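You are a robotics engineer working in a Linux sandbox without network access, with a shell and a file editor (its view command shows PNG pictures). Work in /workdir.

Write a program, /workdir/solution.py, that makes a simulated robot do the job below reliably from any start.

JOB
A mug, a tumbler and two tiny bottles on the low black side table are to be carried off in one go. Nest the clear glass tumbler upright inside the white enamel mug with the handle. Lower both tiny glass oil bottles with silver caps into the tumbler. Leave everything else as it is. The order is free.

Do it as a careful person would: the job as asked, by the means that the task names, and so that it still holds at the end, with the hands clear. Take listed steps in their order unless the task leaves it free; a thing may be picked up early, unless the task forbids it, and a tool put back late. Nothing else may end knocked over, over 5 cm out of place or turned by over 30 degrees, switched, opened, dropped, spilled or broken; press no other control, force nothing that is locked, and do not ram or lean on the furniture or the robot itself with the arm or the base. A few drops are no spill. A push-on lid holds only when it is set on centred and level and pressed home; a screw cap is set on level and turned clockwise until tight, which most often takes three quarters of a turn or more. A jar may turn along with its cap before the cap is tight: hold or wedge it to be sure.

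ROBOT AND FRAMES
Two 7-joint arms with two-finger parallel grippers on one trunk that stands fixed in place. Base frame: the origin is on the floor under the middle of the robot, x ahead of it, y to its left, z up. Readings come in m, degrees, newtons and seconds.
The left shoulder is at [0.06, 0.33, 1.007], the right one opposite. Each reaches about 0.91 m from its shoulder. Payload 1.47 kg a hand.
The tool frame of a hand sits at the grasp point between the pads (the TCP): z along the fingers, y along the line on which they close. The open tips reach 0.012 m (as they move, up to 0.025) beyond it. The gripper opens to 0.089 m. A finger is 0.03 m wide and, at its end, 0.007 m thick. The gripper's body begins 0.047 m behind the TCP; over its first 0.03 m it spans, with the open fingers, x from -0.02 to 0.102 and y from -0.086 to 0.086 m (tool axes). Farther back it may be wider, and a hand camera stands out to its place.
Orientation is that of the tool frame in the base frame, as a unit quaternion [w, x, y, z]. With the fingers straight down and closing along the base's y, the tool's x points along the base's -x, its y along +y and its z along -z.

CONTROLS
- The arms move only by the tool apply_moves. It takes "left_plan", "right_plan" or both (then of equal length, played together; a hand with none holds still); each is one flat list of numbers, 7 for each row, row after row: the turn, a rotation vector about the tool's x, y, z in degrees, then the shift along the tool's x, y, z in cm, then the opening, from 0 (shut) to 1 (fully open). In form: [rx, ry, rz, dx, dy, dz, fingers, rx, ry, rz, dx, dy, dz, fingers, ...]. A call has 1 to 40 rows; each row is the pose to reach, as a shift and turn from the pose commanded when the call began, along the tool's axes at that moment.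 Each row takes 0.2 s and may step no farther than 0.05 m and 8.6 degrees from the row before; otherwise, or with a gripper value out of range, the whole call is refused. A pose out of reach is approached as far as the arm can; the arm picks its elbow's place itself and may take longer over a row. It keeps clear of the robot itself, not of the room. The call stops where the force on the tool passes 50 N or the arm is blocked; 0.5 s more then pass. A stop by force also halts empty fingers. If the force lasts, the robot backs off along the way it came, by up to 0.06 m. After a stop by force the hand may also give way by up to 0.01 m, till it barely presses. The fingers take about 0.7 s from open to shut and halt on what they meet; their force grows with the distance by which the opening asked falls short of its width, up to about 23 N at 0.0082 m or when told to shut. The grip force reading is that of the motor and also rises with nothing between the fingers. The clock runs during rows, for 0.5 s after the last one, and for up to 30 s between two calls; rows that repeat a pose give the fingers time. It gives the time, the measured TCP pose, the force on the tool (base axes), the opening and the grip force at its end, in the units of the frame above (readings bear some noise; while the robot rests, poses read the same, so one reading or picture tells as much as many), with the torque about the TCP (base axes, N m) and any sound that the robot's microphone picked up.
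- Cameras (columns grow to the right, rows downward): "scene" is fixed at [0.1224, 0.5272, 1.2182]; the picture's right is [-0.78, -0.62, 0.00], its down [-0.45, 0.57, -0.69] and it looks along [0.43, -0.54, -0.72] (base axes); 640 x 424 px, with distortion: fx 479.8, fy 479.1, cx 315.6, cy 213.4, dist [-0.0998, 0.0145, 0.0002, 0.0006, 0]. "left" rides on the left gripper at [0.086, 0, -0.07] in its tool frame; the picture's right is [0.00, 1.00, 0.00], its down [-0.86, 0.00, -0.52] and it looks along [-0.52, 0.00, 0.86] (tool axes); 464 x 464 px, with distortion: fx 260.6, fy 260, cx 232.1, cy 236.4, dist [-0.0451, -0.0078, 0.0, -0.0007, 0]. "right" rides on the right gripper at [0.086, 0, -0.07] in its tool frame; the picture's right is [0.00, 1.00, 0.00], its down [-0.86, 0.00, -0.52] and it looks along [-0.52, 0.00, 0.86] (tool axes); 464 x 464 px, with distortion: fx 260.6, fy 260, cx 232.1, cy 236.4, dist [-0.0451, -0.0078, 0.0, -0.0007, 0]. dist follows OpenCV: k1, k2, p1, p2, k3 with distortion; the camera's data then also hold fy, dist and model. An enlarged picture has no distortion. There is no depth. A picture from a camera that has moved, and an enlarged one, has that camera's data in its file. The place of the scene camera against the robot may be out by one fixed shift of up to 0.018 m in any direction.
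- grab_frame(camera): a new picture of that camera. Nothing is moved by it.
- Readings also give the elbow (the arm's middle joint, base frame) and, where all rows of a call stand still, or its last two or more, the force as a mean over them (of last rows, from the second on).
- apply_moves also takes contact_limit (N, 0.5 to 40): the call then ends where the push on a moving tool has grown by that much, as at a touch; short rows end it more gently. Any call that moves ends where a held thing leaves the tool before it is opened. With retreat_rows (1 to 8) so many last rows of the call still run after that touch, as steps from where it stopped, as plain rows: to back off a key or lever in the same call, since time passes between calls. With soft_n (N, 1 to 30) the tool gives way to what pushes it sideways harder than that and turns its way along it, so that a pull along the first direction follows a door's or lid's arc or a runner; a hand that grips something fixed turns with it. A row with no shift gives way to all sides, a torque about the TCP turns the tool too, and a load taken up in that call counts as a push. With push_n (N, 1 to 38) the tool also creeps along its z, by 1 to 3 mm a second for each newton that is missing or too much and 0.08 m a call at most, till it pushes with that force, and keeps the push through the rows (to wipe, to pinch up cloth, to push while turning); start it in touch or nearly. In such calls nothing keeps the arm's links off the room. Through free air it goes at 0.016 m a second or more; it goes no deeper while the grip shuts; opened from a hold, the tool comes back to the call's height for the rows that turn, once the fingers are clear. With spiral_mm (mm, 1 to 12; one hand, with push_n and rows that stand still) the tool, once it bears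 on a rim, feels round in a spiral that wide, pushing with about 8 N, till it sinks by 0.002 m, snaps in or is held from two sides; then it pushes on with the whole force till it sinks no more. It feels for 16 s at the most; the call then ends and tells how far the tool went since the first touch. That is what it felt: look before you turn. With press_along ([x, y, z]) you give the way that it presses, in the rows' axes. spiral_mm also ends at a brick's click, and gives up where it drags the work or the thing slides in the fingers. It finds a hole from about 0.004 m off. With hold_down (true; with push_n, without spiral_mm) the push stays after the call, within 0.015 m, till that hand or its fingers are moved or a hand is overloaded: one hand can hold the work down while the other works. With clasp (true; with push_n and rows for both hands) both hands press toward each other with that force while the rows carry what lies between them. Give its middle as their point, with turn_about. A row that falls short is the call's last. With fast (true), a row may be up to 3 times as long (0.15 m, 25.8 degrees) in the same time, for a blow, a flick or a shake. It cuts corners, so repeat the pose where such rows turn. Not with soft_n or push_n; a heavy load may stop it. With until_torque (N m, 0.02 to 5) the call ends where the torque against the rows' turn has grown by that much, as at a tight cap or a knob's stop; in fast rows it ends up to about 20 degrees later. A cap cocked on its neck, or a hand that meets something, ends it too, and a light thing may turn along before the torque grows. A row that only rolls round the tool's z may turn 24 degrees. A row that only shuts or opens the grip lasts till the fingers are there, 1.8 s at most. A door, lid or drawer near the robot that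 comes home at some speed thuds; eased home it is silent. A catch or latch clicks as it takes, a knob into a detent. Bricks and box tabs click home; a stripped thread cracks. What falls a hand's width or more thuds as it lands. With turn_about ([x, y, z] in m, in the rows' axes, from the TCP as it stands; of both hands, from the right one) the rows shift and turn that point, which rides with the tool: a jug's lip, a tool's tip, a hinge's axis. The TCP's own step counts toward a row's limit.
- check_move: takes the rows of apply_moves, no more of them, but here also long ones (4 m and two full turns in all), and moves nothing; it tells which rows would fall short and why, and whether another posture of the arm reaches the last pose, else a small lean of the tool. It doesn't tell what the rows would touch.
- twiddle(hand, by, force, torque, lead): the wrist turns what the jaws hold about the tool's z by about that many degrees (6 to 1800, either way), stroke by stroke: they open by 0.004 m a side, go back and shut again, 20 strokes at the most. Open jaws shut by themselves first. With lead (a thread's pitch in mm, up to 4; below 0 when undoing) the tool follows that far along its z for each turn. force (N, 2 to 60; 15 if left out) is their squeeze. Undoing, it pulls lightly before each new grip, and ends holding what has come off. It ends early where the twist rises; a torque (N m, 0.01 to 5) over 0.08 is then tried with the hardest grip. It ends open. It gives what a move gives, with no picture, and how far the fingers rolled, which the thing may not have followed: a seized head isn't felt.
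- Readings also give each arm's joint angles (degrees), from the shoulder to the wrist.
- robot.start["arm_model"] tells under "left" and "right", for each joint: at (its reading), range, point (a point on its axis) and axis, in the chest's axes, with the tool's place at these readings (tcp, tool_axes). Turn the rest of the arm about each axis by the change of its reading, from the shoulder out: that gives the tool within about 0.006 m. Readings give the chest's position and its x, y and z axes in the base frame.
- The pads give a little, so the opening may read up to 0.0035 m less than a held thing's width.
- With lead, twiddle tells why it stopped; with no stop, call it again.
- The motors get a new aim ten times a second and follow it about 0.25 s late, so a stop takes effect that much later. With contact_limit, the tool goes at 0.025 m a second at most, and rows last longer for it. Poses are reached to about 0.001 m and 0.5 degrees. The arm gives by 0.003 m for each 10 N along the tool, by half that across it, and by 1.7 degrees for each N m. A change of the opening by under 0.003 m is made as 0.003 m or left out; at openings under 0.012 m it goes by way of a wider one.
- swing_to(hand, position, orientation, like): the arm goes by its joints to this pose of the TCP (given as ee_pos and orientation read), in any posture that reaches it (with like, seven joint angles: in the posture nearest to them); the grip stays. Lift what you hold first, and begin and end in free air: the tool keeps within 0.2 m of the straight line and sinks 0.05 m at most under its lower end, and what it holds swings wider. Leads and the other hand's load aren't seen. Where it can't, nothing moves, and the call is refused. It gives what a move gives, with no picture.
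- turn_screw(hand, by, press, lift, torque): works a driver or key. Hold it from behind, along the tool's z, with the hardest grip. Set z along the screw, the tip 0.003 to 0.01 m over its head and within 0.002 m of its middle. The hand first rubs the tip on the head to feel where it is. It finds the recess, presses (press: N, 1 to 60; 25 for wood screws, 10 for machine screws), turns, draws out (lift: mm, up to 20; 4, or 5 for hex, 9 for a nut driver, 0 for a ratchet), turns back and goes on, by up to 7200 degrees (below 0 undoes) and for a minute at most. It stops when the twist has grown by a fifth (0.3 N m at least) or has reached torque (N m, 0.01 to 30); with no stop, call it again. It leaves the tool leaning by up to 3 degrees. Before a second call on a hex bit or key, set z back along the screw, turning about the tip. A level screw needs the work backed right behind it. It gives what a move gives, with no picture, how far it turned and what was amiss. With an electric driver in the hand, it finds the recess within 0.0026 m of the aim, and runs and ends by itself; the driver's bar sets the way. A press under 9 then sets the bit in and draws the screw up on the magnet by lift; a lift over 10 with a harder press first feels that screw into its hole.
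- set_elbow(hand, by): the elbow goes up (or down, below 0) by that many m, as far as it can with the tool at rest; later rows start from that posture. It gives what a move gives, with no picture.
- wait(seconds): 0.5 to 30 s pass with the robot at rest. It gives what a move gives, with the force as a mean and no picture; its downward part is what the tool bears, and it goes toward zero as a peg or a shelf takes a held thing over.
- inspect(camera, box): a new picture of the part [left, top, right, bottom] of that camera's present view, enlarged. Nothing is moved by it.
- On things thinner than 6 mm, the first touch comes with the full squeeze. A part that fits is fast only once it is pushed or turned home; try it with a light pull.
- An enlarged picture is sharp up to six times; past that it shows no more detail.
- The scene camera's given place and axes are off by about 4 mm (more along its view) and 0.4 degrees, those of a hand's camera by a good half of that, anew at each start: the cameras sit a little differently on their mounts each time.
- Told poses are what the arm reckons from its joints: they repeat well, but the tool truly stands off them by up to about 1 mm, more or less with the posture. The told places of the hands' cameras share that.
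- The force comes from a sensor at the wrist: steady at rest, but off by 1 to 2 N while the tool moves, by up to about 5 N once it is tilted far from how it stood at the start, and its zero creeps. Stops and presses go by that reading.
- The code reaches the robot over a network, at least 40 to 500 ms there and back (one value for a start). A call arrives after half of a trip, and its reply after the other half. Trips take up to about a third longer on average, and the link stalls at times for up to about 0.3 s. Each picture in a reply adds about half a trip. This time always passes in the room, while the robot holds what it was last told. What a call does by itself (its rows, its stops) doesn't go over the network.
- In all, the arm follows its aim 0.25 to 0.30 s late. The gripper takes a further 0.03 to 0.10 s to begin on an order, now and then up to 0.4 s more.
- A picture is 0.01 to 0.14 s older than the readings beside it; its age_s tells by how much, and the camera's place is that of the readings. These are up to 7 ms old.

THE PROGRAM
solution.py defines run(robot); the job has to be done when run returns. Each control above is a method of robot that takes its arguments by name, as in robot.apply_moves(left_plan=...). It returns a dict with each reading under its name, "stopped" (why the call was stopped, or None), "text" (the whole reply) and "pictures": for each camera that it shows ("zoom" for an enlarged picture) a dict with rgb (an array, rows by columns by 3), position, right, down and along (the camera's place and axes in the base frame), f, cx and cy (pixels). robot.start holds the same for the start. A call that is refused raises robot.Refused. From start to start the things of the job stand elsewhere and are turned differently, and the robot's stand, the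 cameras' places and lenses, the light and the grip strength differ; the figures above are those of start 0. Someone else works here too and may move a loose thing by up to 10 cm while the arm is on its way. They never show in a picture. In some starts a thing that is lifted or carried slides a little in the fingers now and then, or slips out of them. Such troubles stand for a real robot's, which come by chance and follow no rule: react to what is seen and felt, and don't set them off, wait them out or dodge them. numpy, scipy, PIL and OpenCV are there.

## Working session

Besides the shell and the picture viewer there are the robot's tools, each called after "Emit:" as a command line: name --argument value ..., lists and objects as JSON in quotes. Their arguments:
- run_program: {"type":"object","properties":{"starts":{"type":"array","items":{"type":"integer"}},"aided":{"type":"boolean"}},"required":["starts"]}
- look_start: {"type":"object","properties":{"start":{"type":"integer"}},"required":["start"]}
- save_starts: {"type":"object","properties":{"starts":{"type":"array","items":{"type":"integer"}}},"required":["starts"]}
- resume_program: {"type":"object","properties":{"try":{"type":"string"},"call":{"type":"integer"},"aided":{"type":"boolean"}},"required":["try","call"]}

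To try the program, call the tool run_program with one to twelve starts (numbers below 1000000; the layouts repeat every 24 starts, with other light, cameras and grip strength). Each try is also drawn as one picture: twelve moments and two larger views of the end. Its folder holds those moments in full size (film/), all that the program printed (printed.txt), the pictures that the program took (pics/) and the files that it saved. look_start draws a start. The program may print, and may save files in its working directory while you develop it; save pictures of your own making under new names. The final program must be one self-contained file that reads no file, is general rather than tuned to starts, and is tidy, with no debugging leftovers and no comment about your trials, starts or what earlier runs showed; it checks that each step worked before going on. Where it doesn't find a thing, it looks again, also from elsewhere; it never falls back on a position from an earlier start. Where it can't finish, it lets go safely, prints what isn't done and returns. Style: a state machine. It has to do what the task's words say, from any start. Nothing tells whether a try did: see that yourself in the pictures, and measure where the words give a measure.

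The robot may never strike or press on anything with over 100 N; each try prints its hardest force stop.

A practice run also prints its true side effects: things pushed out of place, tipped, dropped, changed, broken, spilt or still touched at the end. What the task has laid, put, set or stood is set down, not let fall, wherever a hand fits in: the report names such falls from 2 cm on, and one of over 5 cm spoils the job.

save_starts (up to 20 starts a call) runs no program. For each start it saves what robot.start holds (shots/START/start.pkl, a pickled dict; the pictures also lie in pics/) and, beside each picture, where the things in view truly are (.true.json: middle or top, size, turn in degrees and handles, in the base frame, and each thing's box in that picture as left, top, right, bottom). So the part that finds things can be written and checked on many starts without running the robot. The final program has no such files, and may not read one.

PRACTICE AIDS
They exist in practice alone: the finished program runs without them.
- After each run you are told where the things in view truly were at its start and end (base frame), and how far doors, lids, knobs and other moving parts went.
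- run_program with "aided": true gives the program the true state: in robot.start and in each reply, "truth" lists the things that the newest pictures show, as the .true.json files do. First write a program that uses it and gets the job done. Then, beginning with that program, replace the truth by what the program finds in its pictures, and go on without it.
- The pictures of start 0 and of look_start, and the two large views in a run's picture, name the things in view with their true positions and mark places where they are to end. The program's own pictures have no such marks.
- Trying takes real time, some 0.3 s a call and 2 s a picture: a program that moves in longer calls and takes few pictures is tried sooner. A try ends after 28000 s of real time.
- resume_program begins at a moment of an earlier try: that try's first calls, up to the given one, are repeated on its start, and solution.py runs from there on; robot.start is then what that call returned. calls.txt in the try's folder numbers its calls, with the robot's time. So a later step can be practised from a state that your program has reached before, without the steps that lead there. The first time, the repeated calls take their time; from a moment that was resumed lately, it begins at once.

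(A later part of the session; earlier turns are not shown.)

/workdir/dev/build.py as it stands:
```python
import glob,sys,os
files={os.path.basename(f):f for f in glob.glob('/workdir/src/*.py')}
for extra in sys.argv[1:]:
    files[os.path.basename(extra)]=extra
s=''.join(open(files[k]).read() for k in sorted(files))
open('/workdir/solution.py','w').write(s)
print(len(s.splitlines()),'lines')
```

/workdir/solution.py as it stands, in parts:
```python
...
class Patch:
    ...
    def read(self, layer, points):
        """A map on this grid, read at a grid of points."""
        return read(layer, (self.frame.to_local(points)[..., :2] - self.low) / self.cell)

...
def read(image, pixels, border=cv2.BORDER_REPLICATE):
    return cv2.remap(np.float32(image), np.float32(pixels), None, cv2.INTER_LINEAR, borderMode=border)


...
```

```bash
cd /workdir; cat src/k_job.py
```

```text
# ---------------------------------------------------------------- the job

ROOMY = 0.007           # a margin beyond which no better plan is looked for
SQUEEZE = 0.009         # asked under a thing's width for the full grip
TWISTS = (0, 13, 6.5, -6.5)
DEEPEST_TIPS = 0.0566   # how far the shut fingers fit into the tumbler; opened, they fit less far
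OFF_MIDDLE = 0.017      # where a bottle stands in the tumbler
SKEWS = (0, 10, 20, 90, 30, 80, 40, 70, 50, 60)
MOST_SETBACKS = 14
MOST_CHOICES = 40
# Points on the table (x, y) that each hand looks at, and from which side (degrees from straight out).
SURVEY = {"left": ((0.30, 0.15, -100), (0.14, 0.14, 0), (0.20, 0.22, 100)),
          "right": ((0.35, 0.10, -100), (0.47, 0.10, 0), (0.42, 0.18, 100))}


@dataclass
class Transfer:
    """What is to be picked up, how it may be gripped and where it may go."""
    thing: Thing
    grasps: list            # tool poses
    width: float            # of the part that is gripped
    opening: float          # of the fingers while they close in and draw back
    carry_height: float     # of the thing's foot
    aims: object            # tool axes -> [(place for the thing's foot, merit of that place)]
    finish: object          # the state that sets it down
    into: tuple = ()        # what it goes into, and what else is in there
    likings: object = 0.0   # added to the merits of the grasps
    # Filled in by planning:
    margin: float = -np.inf  # the least room that the plan leaves
    hand: Hand = None
    posture: np.ndarray = None
    grasp: Pose = None
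    way: list = None        # from the lifted grasp to over the aim


@dataclass
class Load:
    """What a hand holds, its foot in the tool's frame and the opening on it."""
    thing: Thing
    offset: np.ndarray
    opening: float


class Job:
    """The state machine. Each state is a method that returns the next state, or None at the end."""

    def __init__(self, robot):
        readings = dict(robot.start)
        self.hands = [Hand(name, robot, readings) for name in ("left", "right")]
        self.things = the_things()
        self.mug, self.tumbler, self.tall, self.short = self.things[:4]
        self.room = Room(None, self.things)
        self.planner = Planner(self.room)
        self.sight = Sight(self.hands, self.room)
        self.transfer = None
        self.resting = set()
        self.setbacks = self.choices = 0

    def run(self):
        state = self.orient
        while state:
            try:
                state = state()
            except Trouble as trouble:
                print(f"{state.__name__}: {trouble}")
                self.setbacks += 1
                state = self.recover if self.setbacks < MOST_SETBACKS else self.give_up

    @property
    def hand(self):
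        """The hand that does the present transfer."""
        return self.transfer.hand

    # ------------------------------------------------------------ states: looking and choosing

    def orient(self):
        views = []
        for hand in self.hands:
            hand.move(Pose(at_height(hand.pose.p, 0.96), hand.pose.R))
            views.append(hand.wide_view())
            rolled = hand.joints
            rolled[6] -= np.copysign(np.radians((160, 110, 60)[self.setbacks % 3]), rolled[6])
            hand.swing(rolled)
            views.append(hand.wide_view())
        self.sight.find_table(views)
        return self.survey

    def survey(self):
        views = []
        for hand in self.hands[::-1]:
            self.use(hand)
            hand.set_fingers(FULL_OPEN)
            for x, y, side in SURVEY[hand.name][::1 if hand.joints[6] < 0 else -1]:
                self.go_to_viewpoint(hand, self.room.on_table(x, y), side + (0, 0, 35, -35)[self.setbacks % 4])
                views.append(hand.wide_view())
        self.sight.find_things(views)
        return self.check if self.sight.nested() else self.choose

    def choose(self):
        """Take up the first transfer that leaves enough room, else the one that leaves the most."""
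        self.choices += 1
        if self.choices > MOST_CHOICES:
            return self.give_up
        planned = []
        for transfer in self.transfers():
            planned.append(self.plan(transfer))
            if transfer.margin > LEAST_GAP:
                break
        if not planned:
            return self.check
        best = max(planned, key=lambda transfer: transfer.margin)
        if best.hand is None:
            raise Trouble(f"no hand can take the {best.thing.name} to where it belongs")
        self.transfer = best
        return self.approach

    def check(self):
        """The two rims show apart from aside; the bottles in the tumbler show from straight above."""
        hand = self.go_to_look(self.tumbler.top, slant=33)
        self.confirm(hand, self.mug)
        if not self.sight.confirm(hand, self.tumbler):
            self.tumbler.foot = None
            raise Trouble("the tumbler is not seen in the mug")
        self.sight.look_into(self.go_to_look(self.tumbler.top))
        return self.search if self.waiting() else self.leave

    def search(self):
        """Look from close above at each place where a missing bottle may lie."""
        while self.sight.guesses:
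            bottle, place = self.sight.guesses.pop(0)
            if bottle.foot is None and self.room.space(place, self.sight.bottles) > 0:
                self.sight.look_for_lying(self.go_to_look(place), bottle, place)
        if all(bottle.foot is None for bottle in self.waiting()):
            raise Trouble(f"the {self.waiting()[0].name} is not seen")
        return self.choose

    def leave(self):
        for hand in self.hands:
            self.rest(hand)
        print("The tumbler is nested in the mug and both bottles are in the tumbler.")
        return None

    # ------------------------------------------------------------ states: one transfer

    def approach(self):
        transfer, hand, thing = self.transfer, self.hand, self.transfer.thing
        self.use(hand)
        self.swing(hand, transfer.posture)
        hand.asked = transfer.opening
        hand.move(transfer.grasp.backed(LOOK_BACK))
        foot, axis = thing.foot, thing.axis
        self.confirm(hand, thing)
        if flat_distance(thing.foot, foot) > 0.005 or thing.axis @ axis < 0.985:
            return self.choose
        transfer.grasp = transfer.grasp.shifted(thing.foot - foot)
        return self.grip

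    def grip(self):
        transfer, hand, thing = self.transfer, self.hand, self.transfer.thing
        hand.settle(transfer.grasp.backed(LOOK_BACK - 0.01))
        if hand.feel(transfer.grasp, 0.005, 4.0):
            raise Trouble(f"the fingers met something on their way to the {thing.name}")
        hand.settle(transfer.grasp)
        hand.set_fingers(transfer.width - SQUEEZE)
        widest = transfer.opening - 0.007 if thing.lying else transfer.width + 0.002
        if not transfer.width - 0.0045 < hand.opening < widest:
            raise Trouble(f"the fingers did not close on the {thing.name} as they should")
        hand.load = Load(thing, hand.pose.to_local(thing.foot), hand.opening)
        hand.move(Pose(at_height(transfer.grasp.p, transfer.way[0].p[2]), transfer.grasp.R), 0.012)
        return self.carry

    def carry(self):
        transfer, hand = self.transfer, self.hand
        hand.travel(transfer.way[1:])
        hand.move(transfer.way[-1])
        return transfer.finish if self.aim_confirmed() else self.seek

    def seek(self):
        """The mug is not where it was: look for it from here, then from where the load was taken."""
        transfer, hand = self.transfer, self.hand
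        self.setbacks += 1
        for way in (transfer.way[-1:], transfer.way[::-1]):
            hand.travel(way)
            if self.setbacks < MOST_SETBACKS and self.sight.find_mug_again(hand):
                onward = self.route(hand, transfer, way[-1], hand.joints, hand.load.offset)[0]
                if onward:
                    hand.travel(onward)
                    transfer.way = transfer.way[:len(transfer.way) + 1 - len(way)] + onward
                    if self.aim_confirmed():
                        return transfer.finish
                    break
        raise Trouble("the mug is not where it was")

    def enter(self):
        """A tumbler that rubs on the mug's wall may catch on it; a small stir centres the mug round it."""
        hand, mouth = self.hand, self.placing(self.mug.top - 0.010 * UP)
        hand.settle(mouth.shifted(0.014 * UP))
        if not hand.feel(mouth, 0.003, 4.0):
            for sense in (1, -1, 1):
                hand.settle(mouth)
                hand.travel([mouth.shifted(0.002 * heading(sense * yaw)) for yaw in range(0, 390, 30)] + [mouth])
                if not hand.creep(mouth.p[2] - 0.009):
                    return self.seat
        raise Trouble("the tumbler does not go into the mug")

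    def seat(self):
        """Neither the tumbler nor the mug is quite round, so the tumbler sinks deepest at some turns only."""
        hand, foot = self.hand, self.mug.foot + NESTED_FOOT * UP
        seats, loose = [self.placing(foot, twist) for twist in TWISTS], (WEDGE + 0.005) * UP
        free, heights = [hand.weigh()], []

        def sinks(seat, near):
            """Whether the tumbler comes this near to a seat; if not, it is drawn up again."""
            hand.settle(seat.shifted(loose))
            hand.creep(seat.p[2] + 0.004, free)
            heights.append(hand.pose.p[2] - seat.p[2])
            if heights[-1] > near:
                hand.move(hand.pose.shifted(0.004 * UP))
                for _ in range(10):     # the mug may cling to the tumbler for a moment
                    if hand.weigh() > np.median(free) - LIGHT_TOUCH:
                        break
                hand.move(seat.shifted(loose))
            return heights[-1] <= near

        if hand.feel(seats[0].shifted(loose), 0.003, 4.0) or not (
                any(sinks(seat, 0.007) for seat in seats)
                or sinks(seats[np.argmin(heights)], 0.014 + 0.002 * self.setbacks)):
            raise Trouble("the tumbler does not sink to its seat")
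        hand.follow(poses_between(hand.pose, hand.pose.shifted(-0.010 * UP), 0.001, 2), contact_limit=5.0)
        self.let_go(FULL_OPEN)
        self.confirm(hand, self.tumbler)
        self.confirm(hand, self.mug)
        return self.choose

    def stand(self):
        self.set_down()
        self.confirm(self.hand, self.transfer.thing)
        return self.choose

    def lower(self):
        transfer, hand = self.transfer, self.hand
        floor = self.placing(transfer.aims(hand.pose.R)[0][0])
        deepest = self.tumbler.top[2] - DEEPEST_TIPS + 0.6 * transfer.width + tip_reach(hand.opening)
        hand.settle(Pose(at_height(floor.p, hand.pose.p[2]), floor.R))
        if not hand.feel(Pose(at_height(floor.p, max(floor.p[2] + 0.006, deepest)), floor.R), 0.003, 3.0):
            hand.creep(max(floor.p[2] - 0.005, deepest))
        self.let_go(transfer.width + 0.005)
        hand.asked = FULL_OPEN
        hand.move(hand.pose.backed(0.05))
        return self.check

    # ------------------------------------------------------------ states: after a setback

    def recover(self):
        if self.room.table is None:
            return self.orient
        self.clear_hand()
        return self.survey

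    def give_up(self):
        try:
            self.clear_hand()
            for hand in self.hands if self.room.table else ():
                self.rest(hand)
        except Trouble as trouble:
            print(f"give_up: {trouble}")
        undone = ["nesting the tumbler in the mug"] * (not self.sight.nested())
        undone += [f"lowering the {bottle.name} into the tumbler" for bottle in self.waiting()]
        print("Not done:", "; ".join(undone) or "the last check")
        return None

    def clear_hand(self):
        """Break off the transfer: put back what is held, open the fingers and draw back."""
        if self.transfer is None:
            return
        transfer, hand = self.transfer, self.hand
        if hand.load:
            hand.move(Pose(at_height(hand.pose.p, transfer.way[0].p[2]), hand.pose.R), 0.005)
            here = np.argmin([flat_distance(pose.p, hand.pose.p) + 0.002 * angle_between(pose.R, hand.pose.R)
                              for pose in transfer.way])
            hand.move(transfer.way[here])
            hand.travel(transfer.way[here::-1])
            self.set_down()
        elif hand.asked < transfer.width + 0.001:
            hand.set_fingers(transfer.opening)
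            hand.move(hand.pose.backed(LOOK_BACK), 0.01)
        self.transfer = None

    # ------------------------------------------------------------ what is where

    def waiting(self):
        """The bottles that are not in the tumbler yet."""
        return [bottle for bottle in (self.tall, self.short) if not bottle.within(self.tumbler, 0.035)]

    def confirm(self, hand, thing):
        if not self.sight.confirm(hand, thing):
            raise Trouble(f"the {thing.name} is not where it was")

    def aim_confirmed(self):
        """Whether the vessels that the load goes into are where they were."""
        return all(self.sight.confirm(self.hand, vessel) for vessel in (self.mug, self.tumbler)
                   if vessel in self.transfer.into)

    def nearest_hand(self, point):
        return min(self.hands, key=lambda hand: flat_distance(hand.arm.shoulder, point))

    # ------------------------------------------------------------ the transfers

    def transfers(self):
        """The transfers that would take the job further, the most welcome first."""
        if not self.sight.nested():
            yield self.nesting()
            return
        for bottle in sorted(self.waiting(), key=lambda bottle: bottle.lying):
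            if bottle.foot is not None:
                yield self.lowering(bottle)
                spots = self.free_spots(bottle)
                for skew in SKEWS if bottle.lying else (0,):
                    yield self.fetching(bottle, spots, skew)

    def nesting(self):
        """The transfer of the tumbler, taken by its outside, into the mug."""
        slants = list(itertools.product(range(0, 360, 10), (0, -12, 12)))
        grasps = [Pose(self.tumbler.top - 0.023 * UP, tool_axes(*slant)).backed(tip_reach(0.079)) for slant in slants]
        return Transfer(self.tumbler, grasps, 0.080, FULL_OPEN, self.mug.top[2] + 0.014,
                        lambda R: [(self.mug.foot + NESTED_FOOT * UP, 0.0)], self.enter, (self.mug,),
                        np.array([-0.003 * bool(tilt) for _, tilt in slants]))

    def fetching(self, bottle, spots, skew):
        """The transfer of a bottle, taken by its body with slanted fingers, to a free spot.
        A lying one is taken `skew` degrees off square, which asks for a wider opening."""
        if bottle.lying:
            yaws = bearing(bottle.axis) + np.add.outer([skew, -skew], [0, 180]).ravel()
            grasps = [Pose(bottle.foot + (0.003 + 0.013 * np.sin(np.radians(tilt))) * UP, tool_axes(yaw, tilt))
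                      .backed(tip_reach(0.024)) for yaw in yaws for tilt in range(0, 56, 11)]
        else:
            grasps = [Pose(bottle.foot + bottle.body_grip * UP, tool_axes(yaw, tilt)).backed(tip_reach(0.024) - 0.008)
                      for yaw in range(0, 360, 5) for tilt in (35, 45, 55)]
        opening = heading(skew) @ [0.024, bottle.length, 0] + 0.009
        return Transfer(bottle, grasps, 0.024, opening, TABLE_TOP + 0.012, lambda R: spots, self.stand)

    def lowering(self, bottle):
        """The transfer of a bottle, taken from above, to one side of the tumbler, clear of the other bottle."""
        if bottle.lying:
            yaws = bearing(bottle.axis) + np.array([0, 180])
            tips, width, off_middle = 0.006, 0.024, 0.026 - bottle.length / 2
        else:
            yaws = np.arange(0, 360, 15)
            tips, width, off_middle = bottle.cap_grip, 0.016, OFF_MIDDLE
        other = self.tall if bottle is self.short else self.short
        side = 1 if bottle is self.short else -1
        second = other not in self.waiting()

        def astray(yaw):
            """By how many degrees a tool at this yaw misses the side that the other bottle leaves free."""
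            free = bearing(side * (self.tumbler.foot - other.foot)) if second else yaw
            return np.abs((yaw - free + 180) % 360 - 180)

        def aims(R):
            yaw = bearing(R[:, 0])
            return [(self.tumbler.foot + GLASS_FLOOR * UP + side * off_middle * heading(yaw), -6e-4 * astray(yaw))]

        tcp = bottle.foot + (tips + tip_reach(width)) * UP
        grasps = [Pose(tcp - 0.4 * side * off_middle * heading(yaw), tool_axes(yaw)) for yaw in yaws]
        return Transfer(bottle, grasps, width, 0.034, self.tumbler.top[2] + 0.012, aims, self.lower,
                        (self.tumbler, self.mug) + (other,) * second, -6e-4 * np.maximum(astray(yaws) - 75, 0))

    def free_spots(self, bottle):
        """Bare places on the table that the hand which reaches the tumbler can reach from above."""
        spots = np.array([self.room.on_table(x, y) for x in np.arange(0.05, 0.5, 0.025)
                          for y in np.arange(0.055, 0.2, 0.025)])
        space = np.minimum(self.sight.bare_around(spots), self.room.space(spots, self.things) - 0.015)
        spots, space = spots[space > 0.025], space[space > 0.025]
        hand = self.nearest_hand(self.tumbler.foot)
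        poses = [Pose(spot + 0.047 * UP, tool_axes(yaw)) for spot in spots for yaw in range(0, 360, 30)]
        merit = self.planner.approaches(hand, poses, hand_spheres(0.034), (bottle,))[0].reshape(len(spots), -1).max(1)
        liking = merit + 0.2 * np.minimum(space, 0.05) + 0.1 * np.minimum(self.room.from_edge(spots), 0.1)
        return [(spots[k], liking[k]) for k in np.flatnonzero(merit > ROOMY + 0.004)]

    def route(self, hand, transfer, start, joints, offset):
        """The level way from the lifted pose to over the best aim, and the least margin on it."""
        thing = transfer.thing
        finals, wishes = [], []
        for spin in range(-SPINS, SPINS + 1, 15):
            R = turn(UP, spin) @ start.R
            for foot, wish in transfer.aims(R):
                finals.append(Pose(foot - R @ offset, R))
                wishes.append(wish)
        merits = wishes + self.planner.approaches(hand, finals, hand_spheres(transfer.opening),
                                                  (thing, *transfer.into), joints[2])[0]
        possible = np.flatnonzero(merits > -np.inf)
        if not len(possible):
            return None, -np.inf
        goals = [Pose(at_height(finals[k].p, start.p[2]), finals[k].R) for k in possible]
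        held = Pose(thing.foot - start.R @ offset, start.R).to_local(thing.sphere_centres())
        shape = np.vstack([hand_spheres(transfer.width), np.column_stack([held, np.full(len(held), HELD_SPHERE)])])
        load = Load(thing, offset, transfer.width)
        return self.planner.level_way(hand, start, joints, goals, merits[possible], shape, load)

    def plan(self, transfer):
        """Settle on the hand and the grasp that leave the most room over the whole transfer."""
        thing, options = transfer.thing, []
        for hand, swivel in itertools.product(self.hands, (0.0, 0.4, -0.4, 0.75, -0.75)):
            merit, joints = self.planner.approaches(hand, transfer.grasps, hand_spheres(transfer.opening),
                                                    (thing,), swivel)
            liking = transfer.likings - 0.0005 * np.abs(joints - hand.joints).max(1) - 0.004 * abs(swivel)
            options += [(merit[k] + liking[k], merit[k], hand, transfer.grasps[k], joints[k])
                        for k in np.argsort(-merit - liking)[:3] if merit[k] > -np.inf]
        for _, merit, hand, grasp, joints in sorted(options, key=lambda option: -option[0]):
            if merit > transfer.margin + 0.002:
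                lifted = grasp.shifted((transfer.carry_height - thing.foot[2]) * UP)
                there, reached = hand.arm.solve(lifted.p[None], lifted.R[None], joints[None])
                if reached[0]:
                    way, margin = self.route(hand, transfer, lifted, there[0], grasp.to_local(thing.foot))
                    if min(merit, margin) > transfer.margin:
                        transfer.margin, transfer.way = min(merit, margin), [lifted, *way]
                        transfer.hand, transfer.grasp, transfer.posture = hand, grasp, joints
            if transfer.margin > ROOMY:
                break
        return transfer

    # ------------------------------------------------------------ moving the empty hand

    def swing(self, hand, joints):
        other = self.hands[hand is self.hands[0]]
        shape = hand_spheres(hand.opening)
        if self.planner.gaps(hand, hand.joints[None], shape)[0] < SWING_GAP:
            ends, gap = self.planner.ways_out(hand, hand.joints[None], shape)
            if gap[0] > -np.inf:
                hand.move(hand.arm.pose(ends[0]))
        way = self.planner.swing_way(hand, joints, other)
        if way is None:
            raise Trouble(f"no clear way for the {hand.name} arm")
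        self.resting.discard(hand)
        for goal in way:
            start = hand.joints
            if np.abs(goal - start).max() > 0.02:
                pieces = int(np.abs(goal - start)[:6].max() / np.radians(60)) + 1
                for k in range(1, pieces + 1):
                    hand.swing(start + (goal - start) * k / pieces)

    def swing_to_best(self, hand, poses, wishes):
        p, R = np.array([pose.p for pose in poses]), np.array([pose.R for pose in poses])
        joints, gap = self.planner.postures(hand, p, R, hand_spheres(FULL_OPEN))
        merit = np.where(gap > SWING_GAP, np.minimum(gap, 2 * SWING_GAP) + wishes, -np.inf)
        if not np.isfinite(merit.max()):
            raise Trouble(f"the {hand.name} hand finds no free pose")
        self.swing(hand, joints[merit.argmax()])

    def rest(self, hand):
        if hand not in self.resting:
            wish = 0 if hand.name == "left" else -30
            yaws = wish + np.arange(-45, 46, 15)
            poses = [Pose(at_height(hand.arm.shoulder + 0.31 * heading(yaw), 0.95), tool_axes(yaw)) for yaw in yaws]
            self.swing_to_best(hand, poses, -1e-5 * np.abs(yaws - wish))
            self.resting.add(hand)

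    def use(self, hand):
        """Get the other hand out of the way."""
        self.rest(self.hands[hand is self.hands[0]])

    def go_to_viewpoint(self, hand, target, side):
        """Look down on a point, with the camera turned by about `side` from straight out."""
        poses, wishes = [], []
        for off, tilt, distance in itertools.product(range(-60, 61, 15), (10, 20, 30, 40, 50), (0.38, 0.44, 0.5)):
            R = tool_axes(bearing(target - hand.arm.shoulder) + side + off, tilt)
            poses.append(Pose(target - R @ (hand.camera.p + distance * hand.camera.R[:, 2]), R))
            wishes.append(-2e-4 * (abs(off) + abs(tilt - 25)) - 0.1 * distance)
        self.swing_to_best(hand, poses, np.array(wishes))

    def go_to_look(self, target, slant=0):
        """Bring the nearer hand's camera close over a point, `slant` degrees aside. Returns that hand."""
        hand = self.nearest_hand(target)
        self.use(hand)
        poses, wishes = [], []
        for yaw, tilt, distance in itertools.product(range(0, 360, 15), range(0, 35 - slant, 15), (0.2, 0.3, 0.4)):
            R = tool_axes(yaw, tilt)
            eye = target - distance * tool_axes(yaw, -slant)[:, 2]
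            poses.append(Pose(eye - R @ hand.camera.p, R))
            wishes.append(-1e-4 * angle_between(R, hand.pose.R) - 0.3 * distance)
        self.swing_to_best(hand, poses, np.array(wishes))
        return hand

    # ------------------------------------------------------------ setting down

    def placing(self, foot, twist=0.0):
        """The tool's pose that brings the load's foot to this place, with the load upright."""
        grasp, hand = self.transfer.grasp, self.hand
        R = turn(UP, bearing((hand.pose.R @ grasp.R.T)[:, 0]) + twist) @ grasp.R
        return Pose(foot - R @ hand.load.offset, R)

    def set_down(self):
        """Stand the load on the table right under the hand."""
        hand = self.hand
        down = self.placing(at_height(hand.pose.to_base(hand.load.offset), TABLE_TOP))
        if not (hand.feel(down.shifted(0.004 * UP), 0.003, 4.0) or hand.creep(down.p[2] - 0.006)):
            print(f"the {hand.load.thing.name} is let go without a touch")
        self.let_go(self.transfer.opening)

    def let_go(self, opening):
        hand = self.hand
        hand.load.thing.foot = hand.pose.to_base(hand.load.offset)
        hand.load = None
        hand.set_fingers(opening)
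        hand.move(hand.pose.backed(LOOK_BACK), 0.01)


def run(robot):
    Job(robot).run()
```

```bash
cd /workdir; for s in 126 134 137 168 243 248; do echo == $s; cat runs/031_start$s/dev.txt | cut -c1-220; cat runs/031_start$s/printed.txt | tail -5; done; tail -30 runs/031_start134/calls.txt | cut -c1-160
```

```text
== 126
   table [0.159 0.371 0.   ] -45.0
   survey mug [-1  1  0] tumbler [1 1 0] tall bottle [-1  0  0] short bottle [-1  1  0] tube [ -1   2 -26] massager [1 0 0]
[42] plan tumbler enter left 0.012 135 0 [ 16  25   0 163   0  -8 106]
   confirm True tumbler [0 0 0] 0.45
   confirm True mug [-1  1  0] 0.49
   creep False tool yaw 90 foot 0.5099 (np.float64(0.509), array([-0.5,  1.1]), 1, 116.0, 136.0) 602.8:-2.1 .. 598.7:-1.6 598.7:-1.6 597.7:-1.9 597.1:-1.7 596.4:-1.6 595.3:-1.7 594.6:-2.0
   creep True tool yaw 90 foot 0.4845 (np.float64(0.484), array([-0.5,  0.1]), 0, 116.0, 136.0) 594.6:-2.0 .. 571.1:-1.7 571.2:-1.7 570.1:-1.9 569.3:-1.3 569.3:-1.4 569.2:0.2 569.2:0.3
   creep True tool yaw 103 foot 0.4862 (np.float64(0.486), array([-0.7,  0.9]), 1, 130.0, 137.0) 572.5:-2.0 .. 573.9:-2.1 572.9:-2.0 572.9:-2.1 572.4:-2.0 571.1:-1.9 570.9:-1.1 570.9:-1.1
   creep True tool yaw 96 foot 0.4896 (np.float64(0.489), array([-1.3,  1.3]), 1, 123.0, 135.0) 574.1:-2.1 .. 577.4:-2.1 576.4:-1.8 575.7:-1.7 575.8:-1.8 574.8:-1.7 574.3:-0.7 574.3:-0.7
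   creep False tool yaw 84 foot 0.4751 (np.float64(0.475), array([-1.3,  0.3]), 1, 110.0, 135.0) 577.6:-1.9 .. 564.4:-2.0 563.2:-2.1 562.3:-2.2 561.6:-1.9 561.6:-1.9 560.6:-1.9 559.8:-1.6
   let go tumbler [0.082  0.2569 0.4719] true [0.0808 0.2566 0.471 ]
   confirm True tumbler [0 0 0] 0.41
   confirm True mug [-1  2  0] 0.61
== 134
   table [0.3   0.088 0.   ] -45.0
   survey mug [-1  1  0] tumbler [0 1 0] tall bottle [0 1 0] short bottle [-1  1  0] tube [  0   0 -26] massager [-2  0  0]
[50] plan tumbler enter left 0.012 125 0 [ 56  58 -29  92  39  41  88]
   confirm True tumbler [0 1 0] 0.38
   confirm True mug [-1  1  0] 0.5
   creep False tool yaw 80 foot 0.5096 (np.float64(0.509), array([-0.3,  0.3]), 0, 164.0, 135.0) 604.6:-2.4 .. 599.4:-2.6 598.6:-2.3 597.6:-2.7 597.1:-2.8 596.2:-2.8 595.4:-2.8 594.7:-2.7
   creep True tool yaw 80 foot 0.4784 (np.float64(0.478), array([-0.5,  1.1]), 0, 164.0, 136.0) 594.7:-2.7 .. 566.3:-2.1 566.3:-2.1 565.5:-2.2 564.6:-2.2 563.9:-2.2 563.5:-0.9 563.5:-0.8
   creep True tool yaw 93 foot 0.4897 (np.float64(0.489), array([-0.7,  0.9]), 0, 177.0, 137.0) 566.6:-2.4 .. 577.3:-2.0 576.5:-2.0 575.8:-1.8 575.8:-1.8 574.9:-1.7 574.8:0.2 574.8:0.3
   creep True tool yaw 86 foot 0.4874 (np.float64(0.487), array([-0.7,  0.9]), 0, 171.0, 137.0) 577.6:-3.3 .. 575.6:-2.3 574.7:-2.6 573.9:-2.4 572.9:-2.4 573.0:-2.5 572.5:-0.4 572.5:-0.1
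   creep True tool yaw 73 foot 0.4832 (np.float64(0.483), array([-0.7,  0.9]), 0, 158.0, 137.0) 575.9:-3.1 .. 570.8:-1.9 570.0:-1.8 569.0:-2.0 569.1:-2.1 568.5:-1.6 568.3:-0.1 568.3:-0.1
   creep True tool yaw 80 foot 0.4757 (np.float64(0.475), array([-0.7,  0.9]), 0, 164.0, 137.0) 571.1:-2.2 .. 563.6:-2.0 562.8:-1.9 561.9:-1.6 561.2:-1.7 561.2:-1.9 560.9:-0.5 560.8:-0.5
   let go tumbler [0.081  0.2588 0.4721] true [0.082  0.2577 0.471 ]
   confirm True tumbler [0 0 0] 0.42
   confirm True mug [0 1 0] 0.66
== 137
   table [0.159 0.371 0.   ] -45.0
   survey mug [0 1 0] tumbler [1 1 0] tall bottle [-2  1  0] short bottle [-2  0  0] tube [ -2   1 -26] massager [ 0 -1  0]
[44] plan tumbler enter left 0.012 25 0 [  5  29   0 146   0   5 -16]
   confirm True tumbler [ 2 -1  0] 0.49
   confirm True mug [0 0 0] 0.47
   creep False tool yaw -20 foot 0.5099 (np.float64(0.509), array([-1.5,  1.1]), 0, -32.0, 136.0) 604.5:-3.0 .. 599.6:-3.1 598.8:-2.8 597.5:-2.6 596.8:-2.7 596.8:-2.7 596.1:-2.7 595.2:-2.5
   creep True tool yaw -20 foot 0.4895 (np.float64(0.489), array([-1.7,  0.9]), 0, -32.0, 137.0) 595.2:-2.5 .. 577.5:-2.9 576.8:-2.7 575.9:-2.8 576.0:-2.8 575.1:-2.6 574.9:-0.9 574.8:-0.9
   creep False tool yaw -7 foot 0.4749 (np.float64(0.475), array([-1.3,  0.3]), 0, -19.0, 135.0) 578.3:-3.5 .. 564.8:-2.7 564.2:-2.4 563.5:-2.5 562.6:-2.4 561.6:-2.5 560.8:-2.6 560.2:-2.5
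   let go tumbler [0.0835 0.2577 0.4719] true [0.0822 0.2567 0.472 ]
   confirm True tumbler [-1 -1 -1] 0.5
   confirm True mug [1 0 0] 0.67
== 168
   table [0.229 0.158 0.   ] -45.0
   survey mug [-1  0  0] tumbler [4 0 0] tall bottle [1 0 0] short bottle [-2  1  0] tube [ -2   0 -26] massager [ 0 -1  0]
[44] plan tumbler enter left 0.012 125 0 [ 24  43   0 113   0  24 104]
   confirm True tumbler [0 0 0] 0.43
   confirm True mug [ 0 -1  0] 0.51
   creep False tool yaw 80 foot 0.5104 (np.float64(0.51), array([-1.5,  1.1]), 1, 36.0, 136.0) 604.9:-2.3 .. 600.4:-2.6 599.2:-2.4 598.6:-2.4 597.7:-2.2 596.6:-2.3 595.9:-2.4 595.9:-2.3
   creep True tool yaw 80 foot 0.4752 (np.float64(0.475), array([-0.9,  0.7]), 1, 36.0, 138.0) 595.9:-2.4 .. 564.2:-2.3 563.5:-2.3 562.6:-2.5 561.7:-2.4 561.0:-1.9 560.8:-0.6 560.7:-0.7
   let go tumbler [0.0839 0.2587 0.4719] true [0.0837 0.2598 0.471 ]
   confirm True tumbler [-1  0  0] 0.4
   confirm True mug [-1  1  0] 0.62
== 243
   table [0.293 0.073 0.   ] -43.8
   survey mug [-2  2  0] tumbler [0 0 0] tall bottle [-3  1  0] short bottle [-7  1  0] tube [ -2   1 -26] massager [-2  1  0]
[52] plan tumbler enter left 0.012 95 0 [ 79  48 -35 119  55  31  53]
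   confirm True tumbler [1 1 0] 0.47
   confirm True mug [-1  0  0] 0.49
   creep False tool yaw 50 foot 0.5097 (np.float64(0.51), array([-1.3,  0.3]), 0, -56.0, 135.0) 603.6:-2.9 .. 598.5:-3.0 598.5:-3.0 597.7:-2.8 596.9:-2.9 596.0:-2.6 595.1:-2.7 594.2:-2.5
   creep True tool yaw 51 foot 0.489 (np.float64(0.489), array([-0.3,  0.3]), 0, -55.0, 135.0) 594.3:-2.5 .. 576.1:-2.3 576.1:-2.3 575.0:-2.3 574.3:-2.6 573.6:-2.3 573.5:-0.6 573.5:-0.4
   creep True tool yaw 63 foot 0.4761 (np.float64(0.476), array([-0.5,  1.1]), 0, -42.0, 136.0) 576.3:-3.9 .. 563.5:-2.7 562.6:-2.8 562.0:-2.5 562.1:-2.3 561.4:-2.3 560.6:-1.6 560.6:-1.6
   let go tumbler [0.0813 0.259  0.4716] true [0.0821 0.2589 0.472 ]
   confirm True tumbler [ 0  0 -1] 0.44
   confirm True mug [-2  2  0] 0.62
== 248
   table [0.263 0.266 0.   ] -45.0
   survey mug [0 2 0] tumbler [2 1 0] tall bottle [-2  1  0] short bottle [-3  2  0] tube [ -1   0 -26] massager [-2  1  0]
[43] plan tumbler enter left 0.012 135 0 [ 14  39   0 122   0  19 104]
   confirm True tumbler [1 1 0] 0.41
   confirm True mug [-1  1  0] 0.49
   creep False tool yaw 90 foot 0.5104 (np.float64(0.51), array([-1.3,  1.3]), 1, -31.0, 135.0) 604.0:-2.8 .. 599.6:-2.9 598.8:-2.9 597.9:-2.6 597.1:-2.8 596.3:-2.9 595.5:-2.9 595.5:-2.8
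   creep True tool yaw 90 foot 0.4897 (np.float64(0.489), array([-0.3,  1.3]), 1, -31.0, 135.0) 595.5:-2.8 .. 577.8:-3.0 577.8:-3.0 576.8:-2.9 576.1:-2.9 575.2:-3.0 574.8:-1.7 574.8:-1.6
   creep False tool yaw 103 foot 0.4744 (np.float64(0.474), array([-1.5,  0.1]), 1, -18.0, 136.0) 578.4:-3.0 .. 563.7:-2.6 562.9:-2.7 562.9:-2.8 561.9:-2.9 561.0:-2.6 560.4:-2.8 559.5:-2.8
   let go tumbler [0.0816 0.2601 0.4718] true [0.0818 0.2588 0.471 ]
   confirm True tumbler [0 1 0] 0.4
   confirm True mug [-1  3  0] 0.64
189 297.9 s apply_moves
190 299.4 s apply_moves
191 300.9 s apply_moves
192 302.4 s apply_moves
193 304.0 s apply_moves
194 305.5 s apply_moves
195 307.0 s apply_moves
196 308.5 s apply_moves
197 310.0 s apply_moves
198 311.5 s apply_moves
199 313.1 s apply_moves
200 314.6 s apply_moves
201 316.1 s apply_moves
202 317.6 s apply_moves
203 319.1 s apply_moves
204 320.6 s apply_moves
205 322.1 s apply_moves
206 323.6 s apply_moves
207 325.1 s apply_moves
208 326.6 s apply_moves
209 328.1 s apply_moves
210 329.7 s apply_moves
211 331.2 s apply_moves
212 332.7 s apply_moves
213 334.2 s apply_moves
214 336.4 s apply_moves
215 337.9 s apply_moves
216 339.8 s apply_moves
217 340.1 s inspect
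218 340.8 s inspect
```

```bash
cd /workdir; cat src/h_hand.py; cat src/a_head.py
```

```text
# ---------------------------------------------------------------- moving one hand

CREEP_STEP = 0.0007
LIGHT_TOUCH = 0.6       # newtons


class Hand:
    """One arm with its gripper and camera: the latest readings and the plain moves."""

    def __init__(self, name, robot, readings):
        self.name, self.robot, self.readings = name, robot, readings
        chest = Pose(np.array(readings["chest position"]), np.array(readings["chest axes"]).T)
        self.arm = Arm(readings["arm_model"][name], chest)
        self.asked = self.opening
        picture, tool = readings["pictures"][name], self.pose
        axes = Rotation.from_matrix(np.stack([picture[axis] for axis in ("right", "down", "along")], 1)).as_matrix()
        self.camera = Pose(tool.to_local(picture["position"]), tool.R.T @ axes)     # in the tool's frame
        self.first_view = View(picture, self)
        self.load = None

    @property
    def pose(self):
        quaternion = np.roll(self.readings[self.name + "_orientation"], -1)
        return Pose(np.array(self.readings[self.name + "_ee_pos"]), Rotation.from_quat(quaternion).as_matrix())

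    @property
    def joints(self):
        return np.radians(self.readings[self.name + "_joint angles"])

    @property
    def opening(self):
        return self.readings[self.name + "_opening"]

    def call(self, control, **arguments):
        try:
            reply = control(**arguments)
        except self.robot.Refused as refusal:
            raise Trouble(f"the robot refused a move: {refusal}") from None
        self.readings.update(reply)
        return reply

    def follow(self, poses, **limits):
        """Play the poses as rows. Returns why the robot stopped short, or None."""
        fingers = float(np.clip(self.asked / FULL_OPEN, 0, 1))
        for first in range(0, len(poses), 40):
            here, rows = self.pose, []
            for pose in poses[first:first + 40]:
                spin = Rotation.from_matrix(here.R.T @ pose.R).as_rotvec(degrees=True)
                rows += [*spin.tolist(), *(100 * here.to_local(pose.p)).tolist(), fingers]
            stopped = self.call(self.robot.apply_moves, **{self.name + "_plan": rows}, **limits)["stopped"]
            if self.load and ("left the tool" in (stopped or "") or self.opening < self.load.opening - 0.004):
                lost, self.load = self.load, None
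                raise Trouble(f"the {lost.thing.name} slipped out of the fingers")
            if stopped:
                return stopped
        return None

    def travel(self, poses):
        """Go through poses in free air."""
        stopped = self.follow(poses)
        if stopped:
            raise Trouble(f"the {self.name} hand was stopped: {stopped}")

    def move(self, goal, step=0.02):
        self.travel(poses_between(self.pose, goal, step, 7))

    def settle(self, goal):
        """Go to a pose and take out what is left of the error."""
        for _ in range(3):
            self.move(goal)
            if np.linalg.norm(self.pose.p - goal.p) < 0.0005:
                break

    def feel(self, goal, step, newtons):
        """Go straight toward a pose until something is touched; tells whether it was. A moving
        tool reads stray forces, so a stop only counts if it comes again at the same place."""
        stops = []
        while self.follow(poses_between(self.pose, goal, step, 2), contact_limit=newtons):
            if any(np.linalg.norm(self.pose.p - stop) < 0.002 for stop in stops):
                return True
            stops.append(self.pose.p)
        return False

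    def weigh(self, sink=0.0):
        """Sink a little, stand still and tell the mean upward force on the tool."""
        self.travel([self.pose.shifted(-sink * UP)] * 3)
        return self.readings[self.name + "_mean force"][2]

    def creep(self, lowest, free=None):
        """Sink in tiny steps to a height, or to the lightest touch; tells whether there was one.
        `free` lists what the tool has weighed without a touch, and grows on the way."""
        free = free or [self.weigh()]
        for _ in range(round((self.pose.p[2] - lowest) / CREEP_STEP)):
            force, limit = self.weigh(CREEP_STEP), np.median(free[-15:]) + LIGHT_TOUCH
            if force > limit and self.weigh() > limit:
                return True
            free.append(force)
        return False

    def swing(self, joints):
        goal = self.arm.pose(joints)
        stopped = self.call(self.robot.swing_to, hand=self.name, position=goal.p.tolist(),
                            orientation=np.roll(Rotation.from_matrix(goal.R).as_quat(), 1).tolist(),
                            like=np.degrees(joints).tolist())["stopped"]
        if stopped:
            raise Trouble(f"the {self.name} arm was stopped: {stopped}")

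    def set_fingers(self, opening):
        if abs(opening - self.asked) > 0.001:
            self.asked = opening
            self.travel([self.pose] * 2)

    def wide_view(self):
        return View(self.call(self.robot.grab_frame, camera=self.name)["pictures"][self.name], self)

    def close_view(self, point, half):
        """An enlarged picture of what lies within `half` of a point."""
        lens, local = self.first_view, self.pose.carrying(self.camera).to_local(point)
        size = np.array(lens.light.shape[::-1])
        reach = np.clip(half * lens.focal[0] * np.linalg.norm(local) / local[2] ** 2, size[0] / 12, size.min() / 2)
        middle = np.clip(lens.project(local), reach, size - reach)
        box = np.concatenate([middle - reach, middle + reach]).round().astype(int).tolist()
        return View(self.call(self.robot.inspect, camera=self.name, box=box)["pictures"]["zoom"], self)


"""Nest the glass tumbler in the enamel mug and lower both tiny oil bottles into the tumbler.

The program is a state machine (class Job). It finds the table and the things on it in its
pictures, calibrates the hand cameras on the fingers, and plans each motion against a model
of the arms and the room. A bottle that cannot be taken from above and brought to the tumbler
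by one hand is first stood on a free spot of the table. Lengths are in metres.
"""
import itertools
from dataclasses import dataclass

import cv2
import numpy as np
from scipy import ndimage
from scipy.sparse import coo_matrix
from scipy.sparse.csgraph import dijkstra
from scipy.spatial.transform import Rotation

UP = np.array([0.0, 0.0, 1.0])
FULL_OPEN = 0.0889
MOST_STRETCH = 0.645    # from shoulder to wrist, a little short of the straight arm
LEAST_GAP = 0.002       # to other things, on slow straight moves
SWING_GAP = 0.02        # to other things, while an arm swings by its joints
LOOK_BACK = 0.05        # how far behind a grasp the hand takes its last look
SPINS = 105             # degrees by which a carried thing may be turned, either way

TABLE_TOP = 0.45
TABLE_SIZE = (0.55, 0.50)


class Trouble(Exception):
    """A step did not work out; the state machine decides what follows."""


# ---------------------------------------------------------------- geometry

def unit(v):
    v = np.asarray(v, float)
    return v / np.linalg.norm(v, axis=-1, keepdims=True)


def heading(degrees):
    a = np.radians(degrees)
    return np.stack([np.cos(a), np.sin(a), np.zeros_like(a)], -1)


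def bearing(v):
    return float(np.degrees(np.arctan2(v[1], v[0])))


def at_height(p, z):
    return np.array([p[0], p[1], z], float)


def flat_distance(a, b):
    return np.linalg.norm(np.asarray(a)[..., :2] - np.asarray(b)[..., :2], axis=-1)


def turn(axis, degrees):
    return Rotation.from_rotvec(unit(axis) * np.radians(degrees)).as_matrix()


def angle_between(a, b):
    return np.degrees(Rotation.from_matrix(a.T @ b).magnitude())


def tool_axes(yaw, tilt=0.0):
    """Fingers down with the camera on the side `yaw`, then pointed toward that side by `tilt`."""
    x = heading(yaw)
    axes = np.stack([x, np.cross(-UP, x), -UP], 1)
    return axes @ turn([0, 1, 0], tilt)


@dataclass
class Pose:
    p: np.ndarray
    R: np.ndarray

    def shifted(self, by):
        return Pose(self.p + by, self.R)

    def backed(self, by):
        """Drawn back along the fingers."""
        return Pose(self.p - by * self.R[:, 2], self.R)

    def to_base(self, local):
        return self.p + np.asarray(local) @ self.R.T

    def to_local(self, points):
        return (np.asarray(points) - self.p) @ self.R

    def carrying(self, local):
        """The pose of something that rides on this frame."""
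        return Pose(self.to_base(local.p), self.R @ local.R)


def poses_between(a, b, step, step_degrees):
    """Evenly spaced poses on the straight way from a to b, without a itself."""
    spin = Rotation.from_matrix(a.R.T @ b.R).as_rotvec()
    n = int(max(1, np.ceil(np.linalg.norm(b.p - a.p) / step),
                np.ceil(np.degrees(np.linalg.norm(spin)) / step_degrees)))
    return [Pose(a.p + (b.p - a.p) * k / n, a.R @ Rotation.from_rotvec(spin * k / n).as_matrix())
            for k in range(1, n + 1)]
```

```bash
cd /workdir; cp -r src src_031; cd dev; python3 build.py; cd ..; wc -l solution.py; awk 'length>120' solution.py | wc -l; grep -n -i -E "pickle|open\(|truth|\.json|start[0-9]|debug|TODO" solution.py; python3 -m pyflakes solution.py 2>&1 | head; python3 -c "import ast;ast.parse(open('solution.py').read())"; cd dev; timeout 500 python3 fake.py 0 9 2>&1 | tail -8
```

```text
1619 lines
1619 solution.py
0
189:        reached, todo = np.zeros(len(q), bool), np.arange(len(q))
191:            frames = self.frames(q[todo])
193:            spin = Rotation.from_matrix(R[todo] @ (frames[-1][0] @ self.tool).transpose(0, 2, 1)).as_rotvec()
194:            error = np.concatenate([p[todo] - tcp, 0.25 * spin], 1)
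202:            q[todo] = np.clip(q[todo] + step, self.low + margin, self.high - margin)
203:            reached[todo] = size < 5e-4
204:            todo = todo[size >= 5e-4]
205:            if not len(todo):
843:            todo = np.flatnonzero(merit < 1.5 * SWING_GAP)
844:            if len(todo):
845:                there, least, last = self.straight(hand, joints[todo], shift, shape, ignore)
847:                better = rating > merit[todo]
848:                chosen = todo[better]
python3.13: No module named pyflakes
  plan tall bottle stand right 0.0024 80 45 [ 33  72 -15 104 -21 -44  21]
the tall bottle is let go without a touch
  plan tall bottle lower left 0.012 60 0 [  9  39   1 129  -2  12  26]
  plan short bottle stand right 0.0051 50 35 [ 51  70 -29 102 -13 -18  56]
the short bottle is let go without a touch
  plan short bottle lower left 0.012 105 0 [32 68  0 70  0 42 92]
The tumbler is nested in the mug and both bottles are in the tumbler.
216 25.9 least link gap 12.7
```

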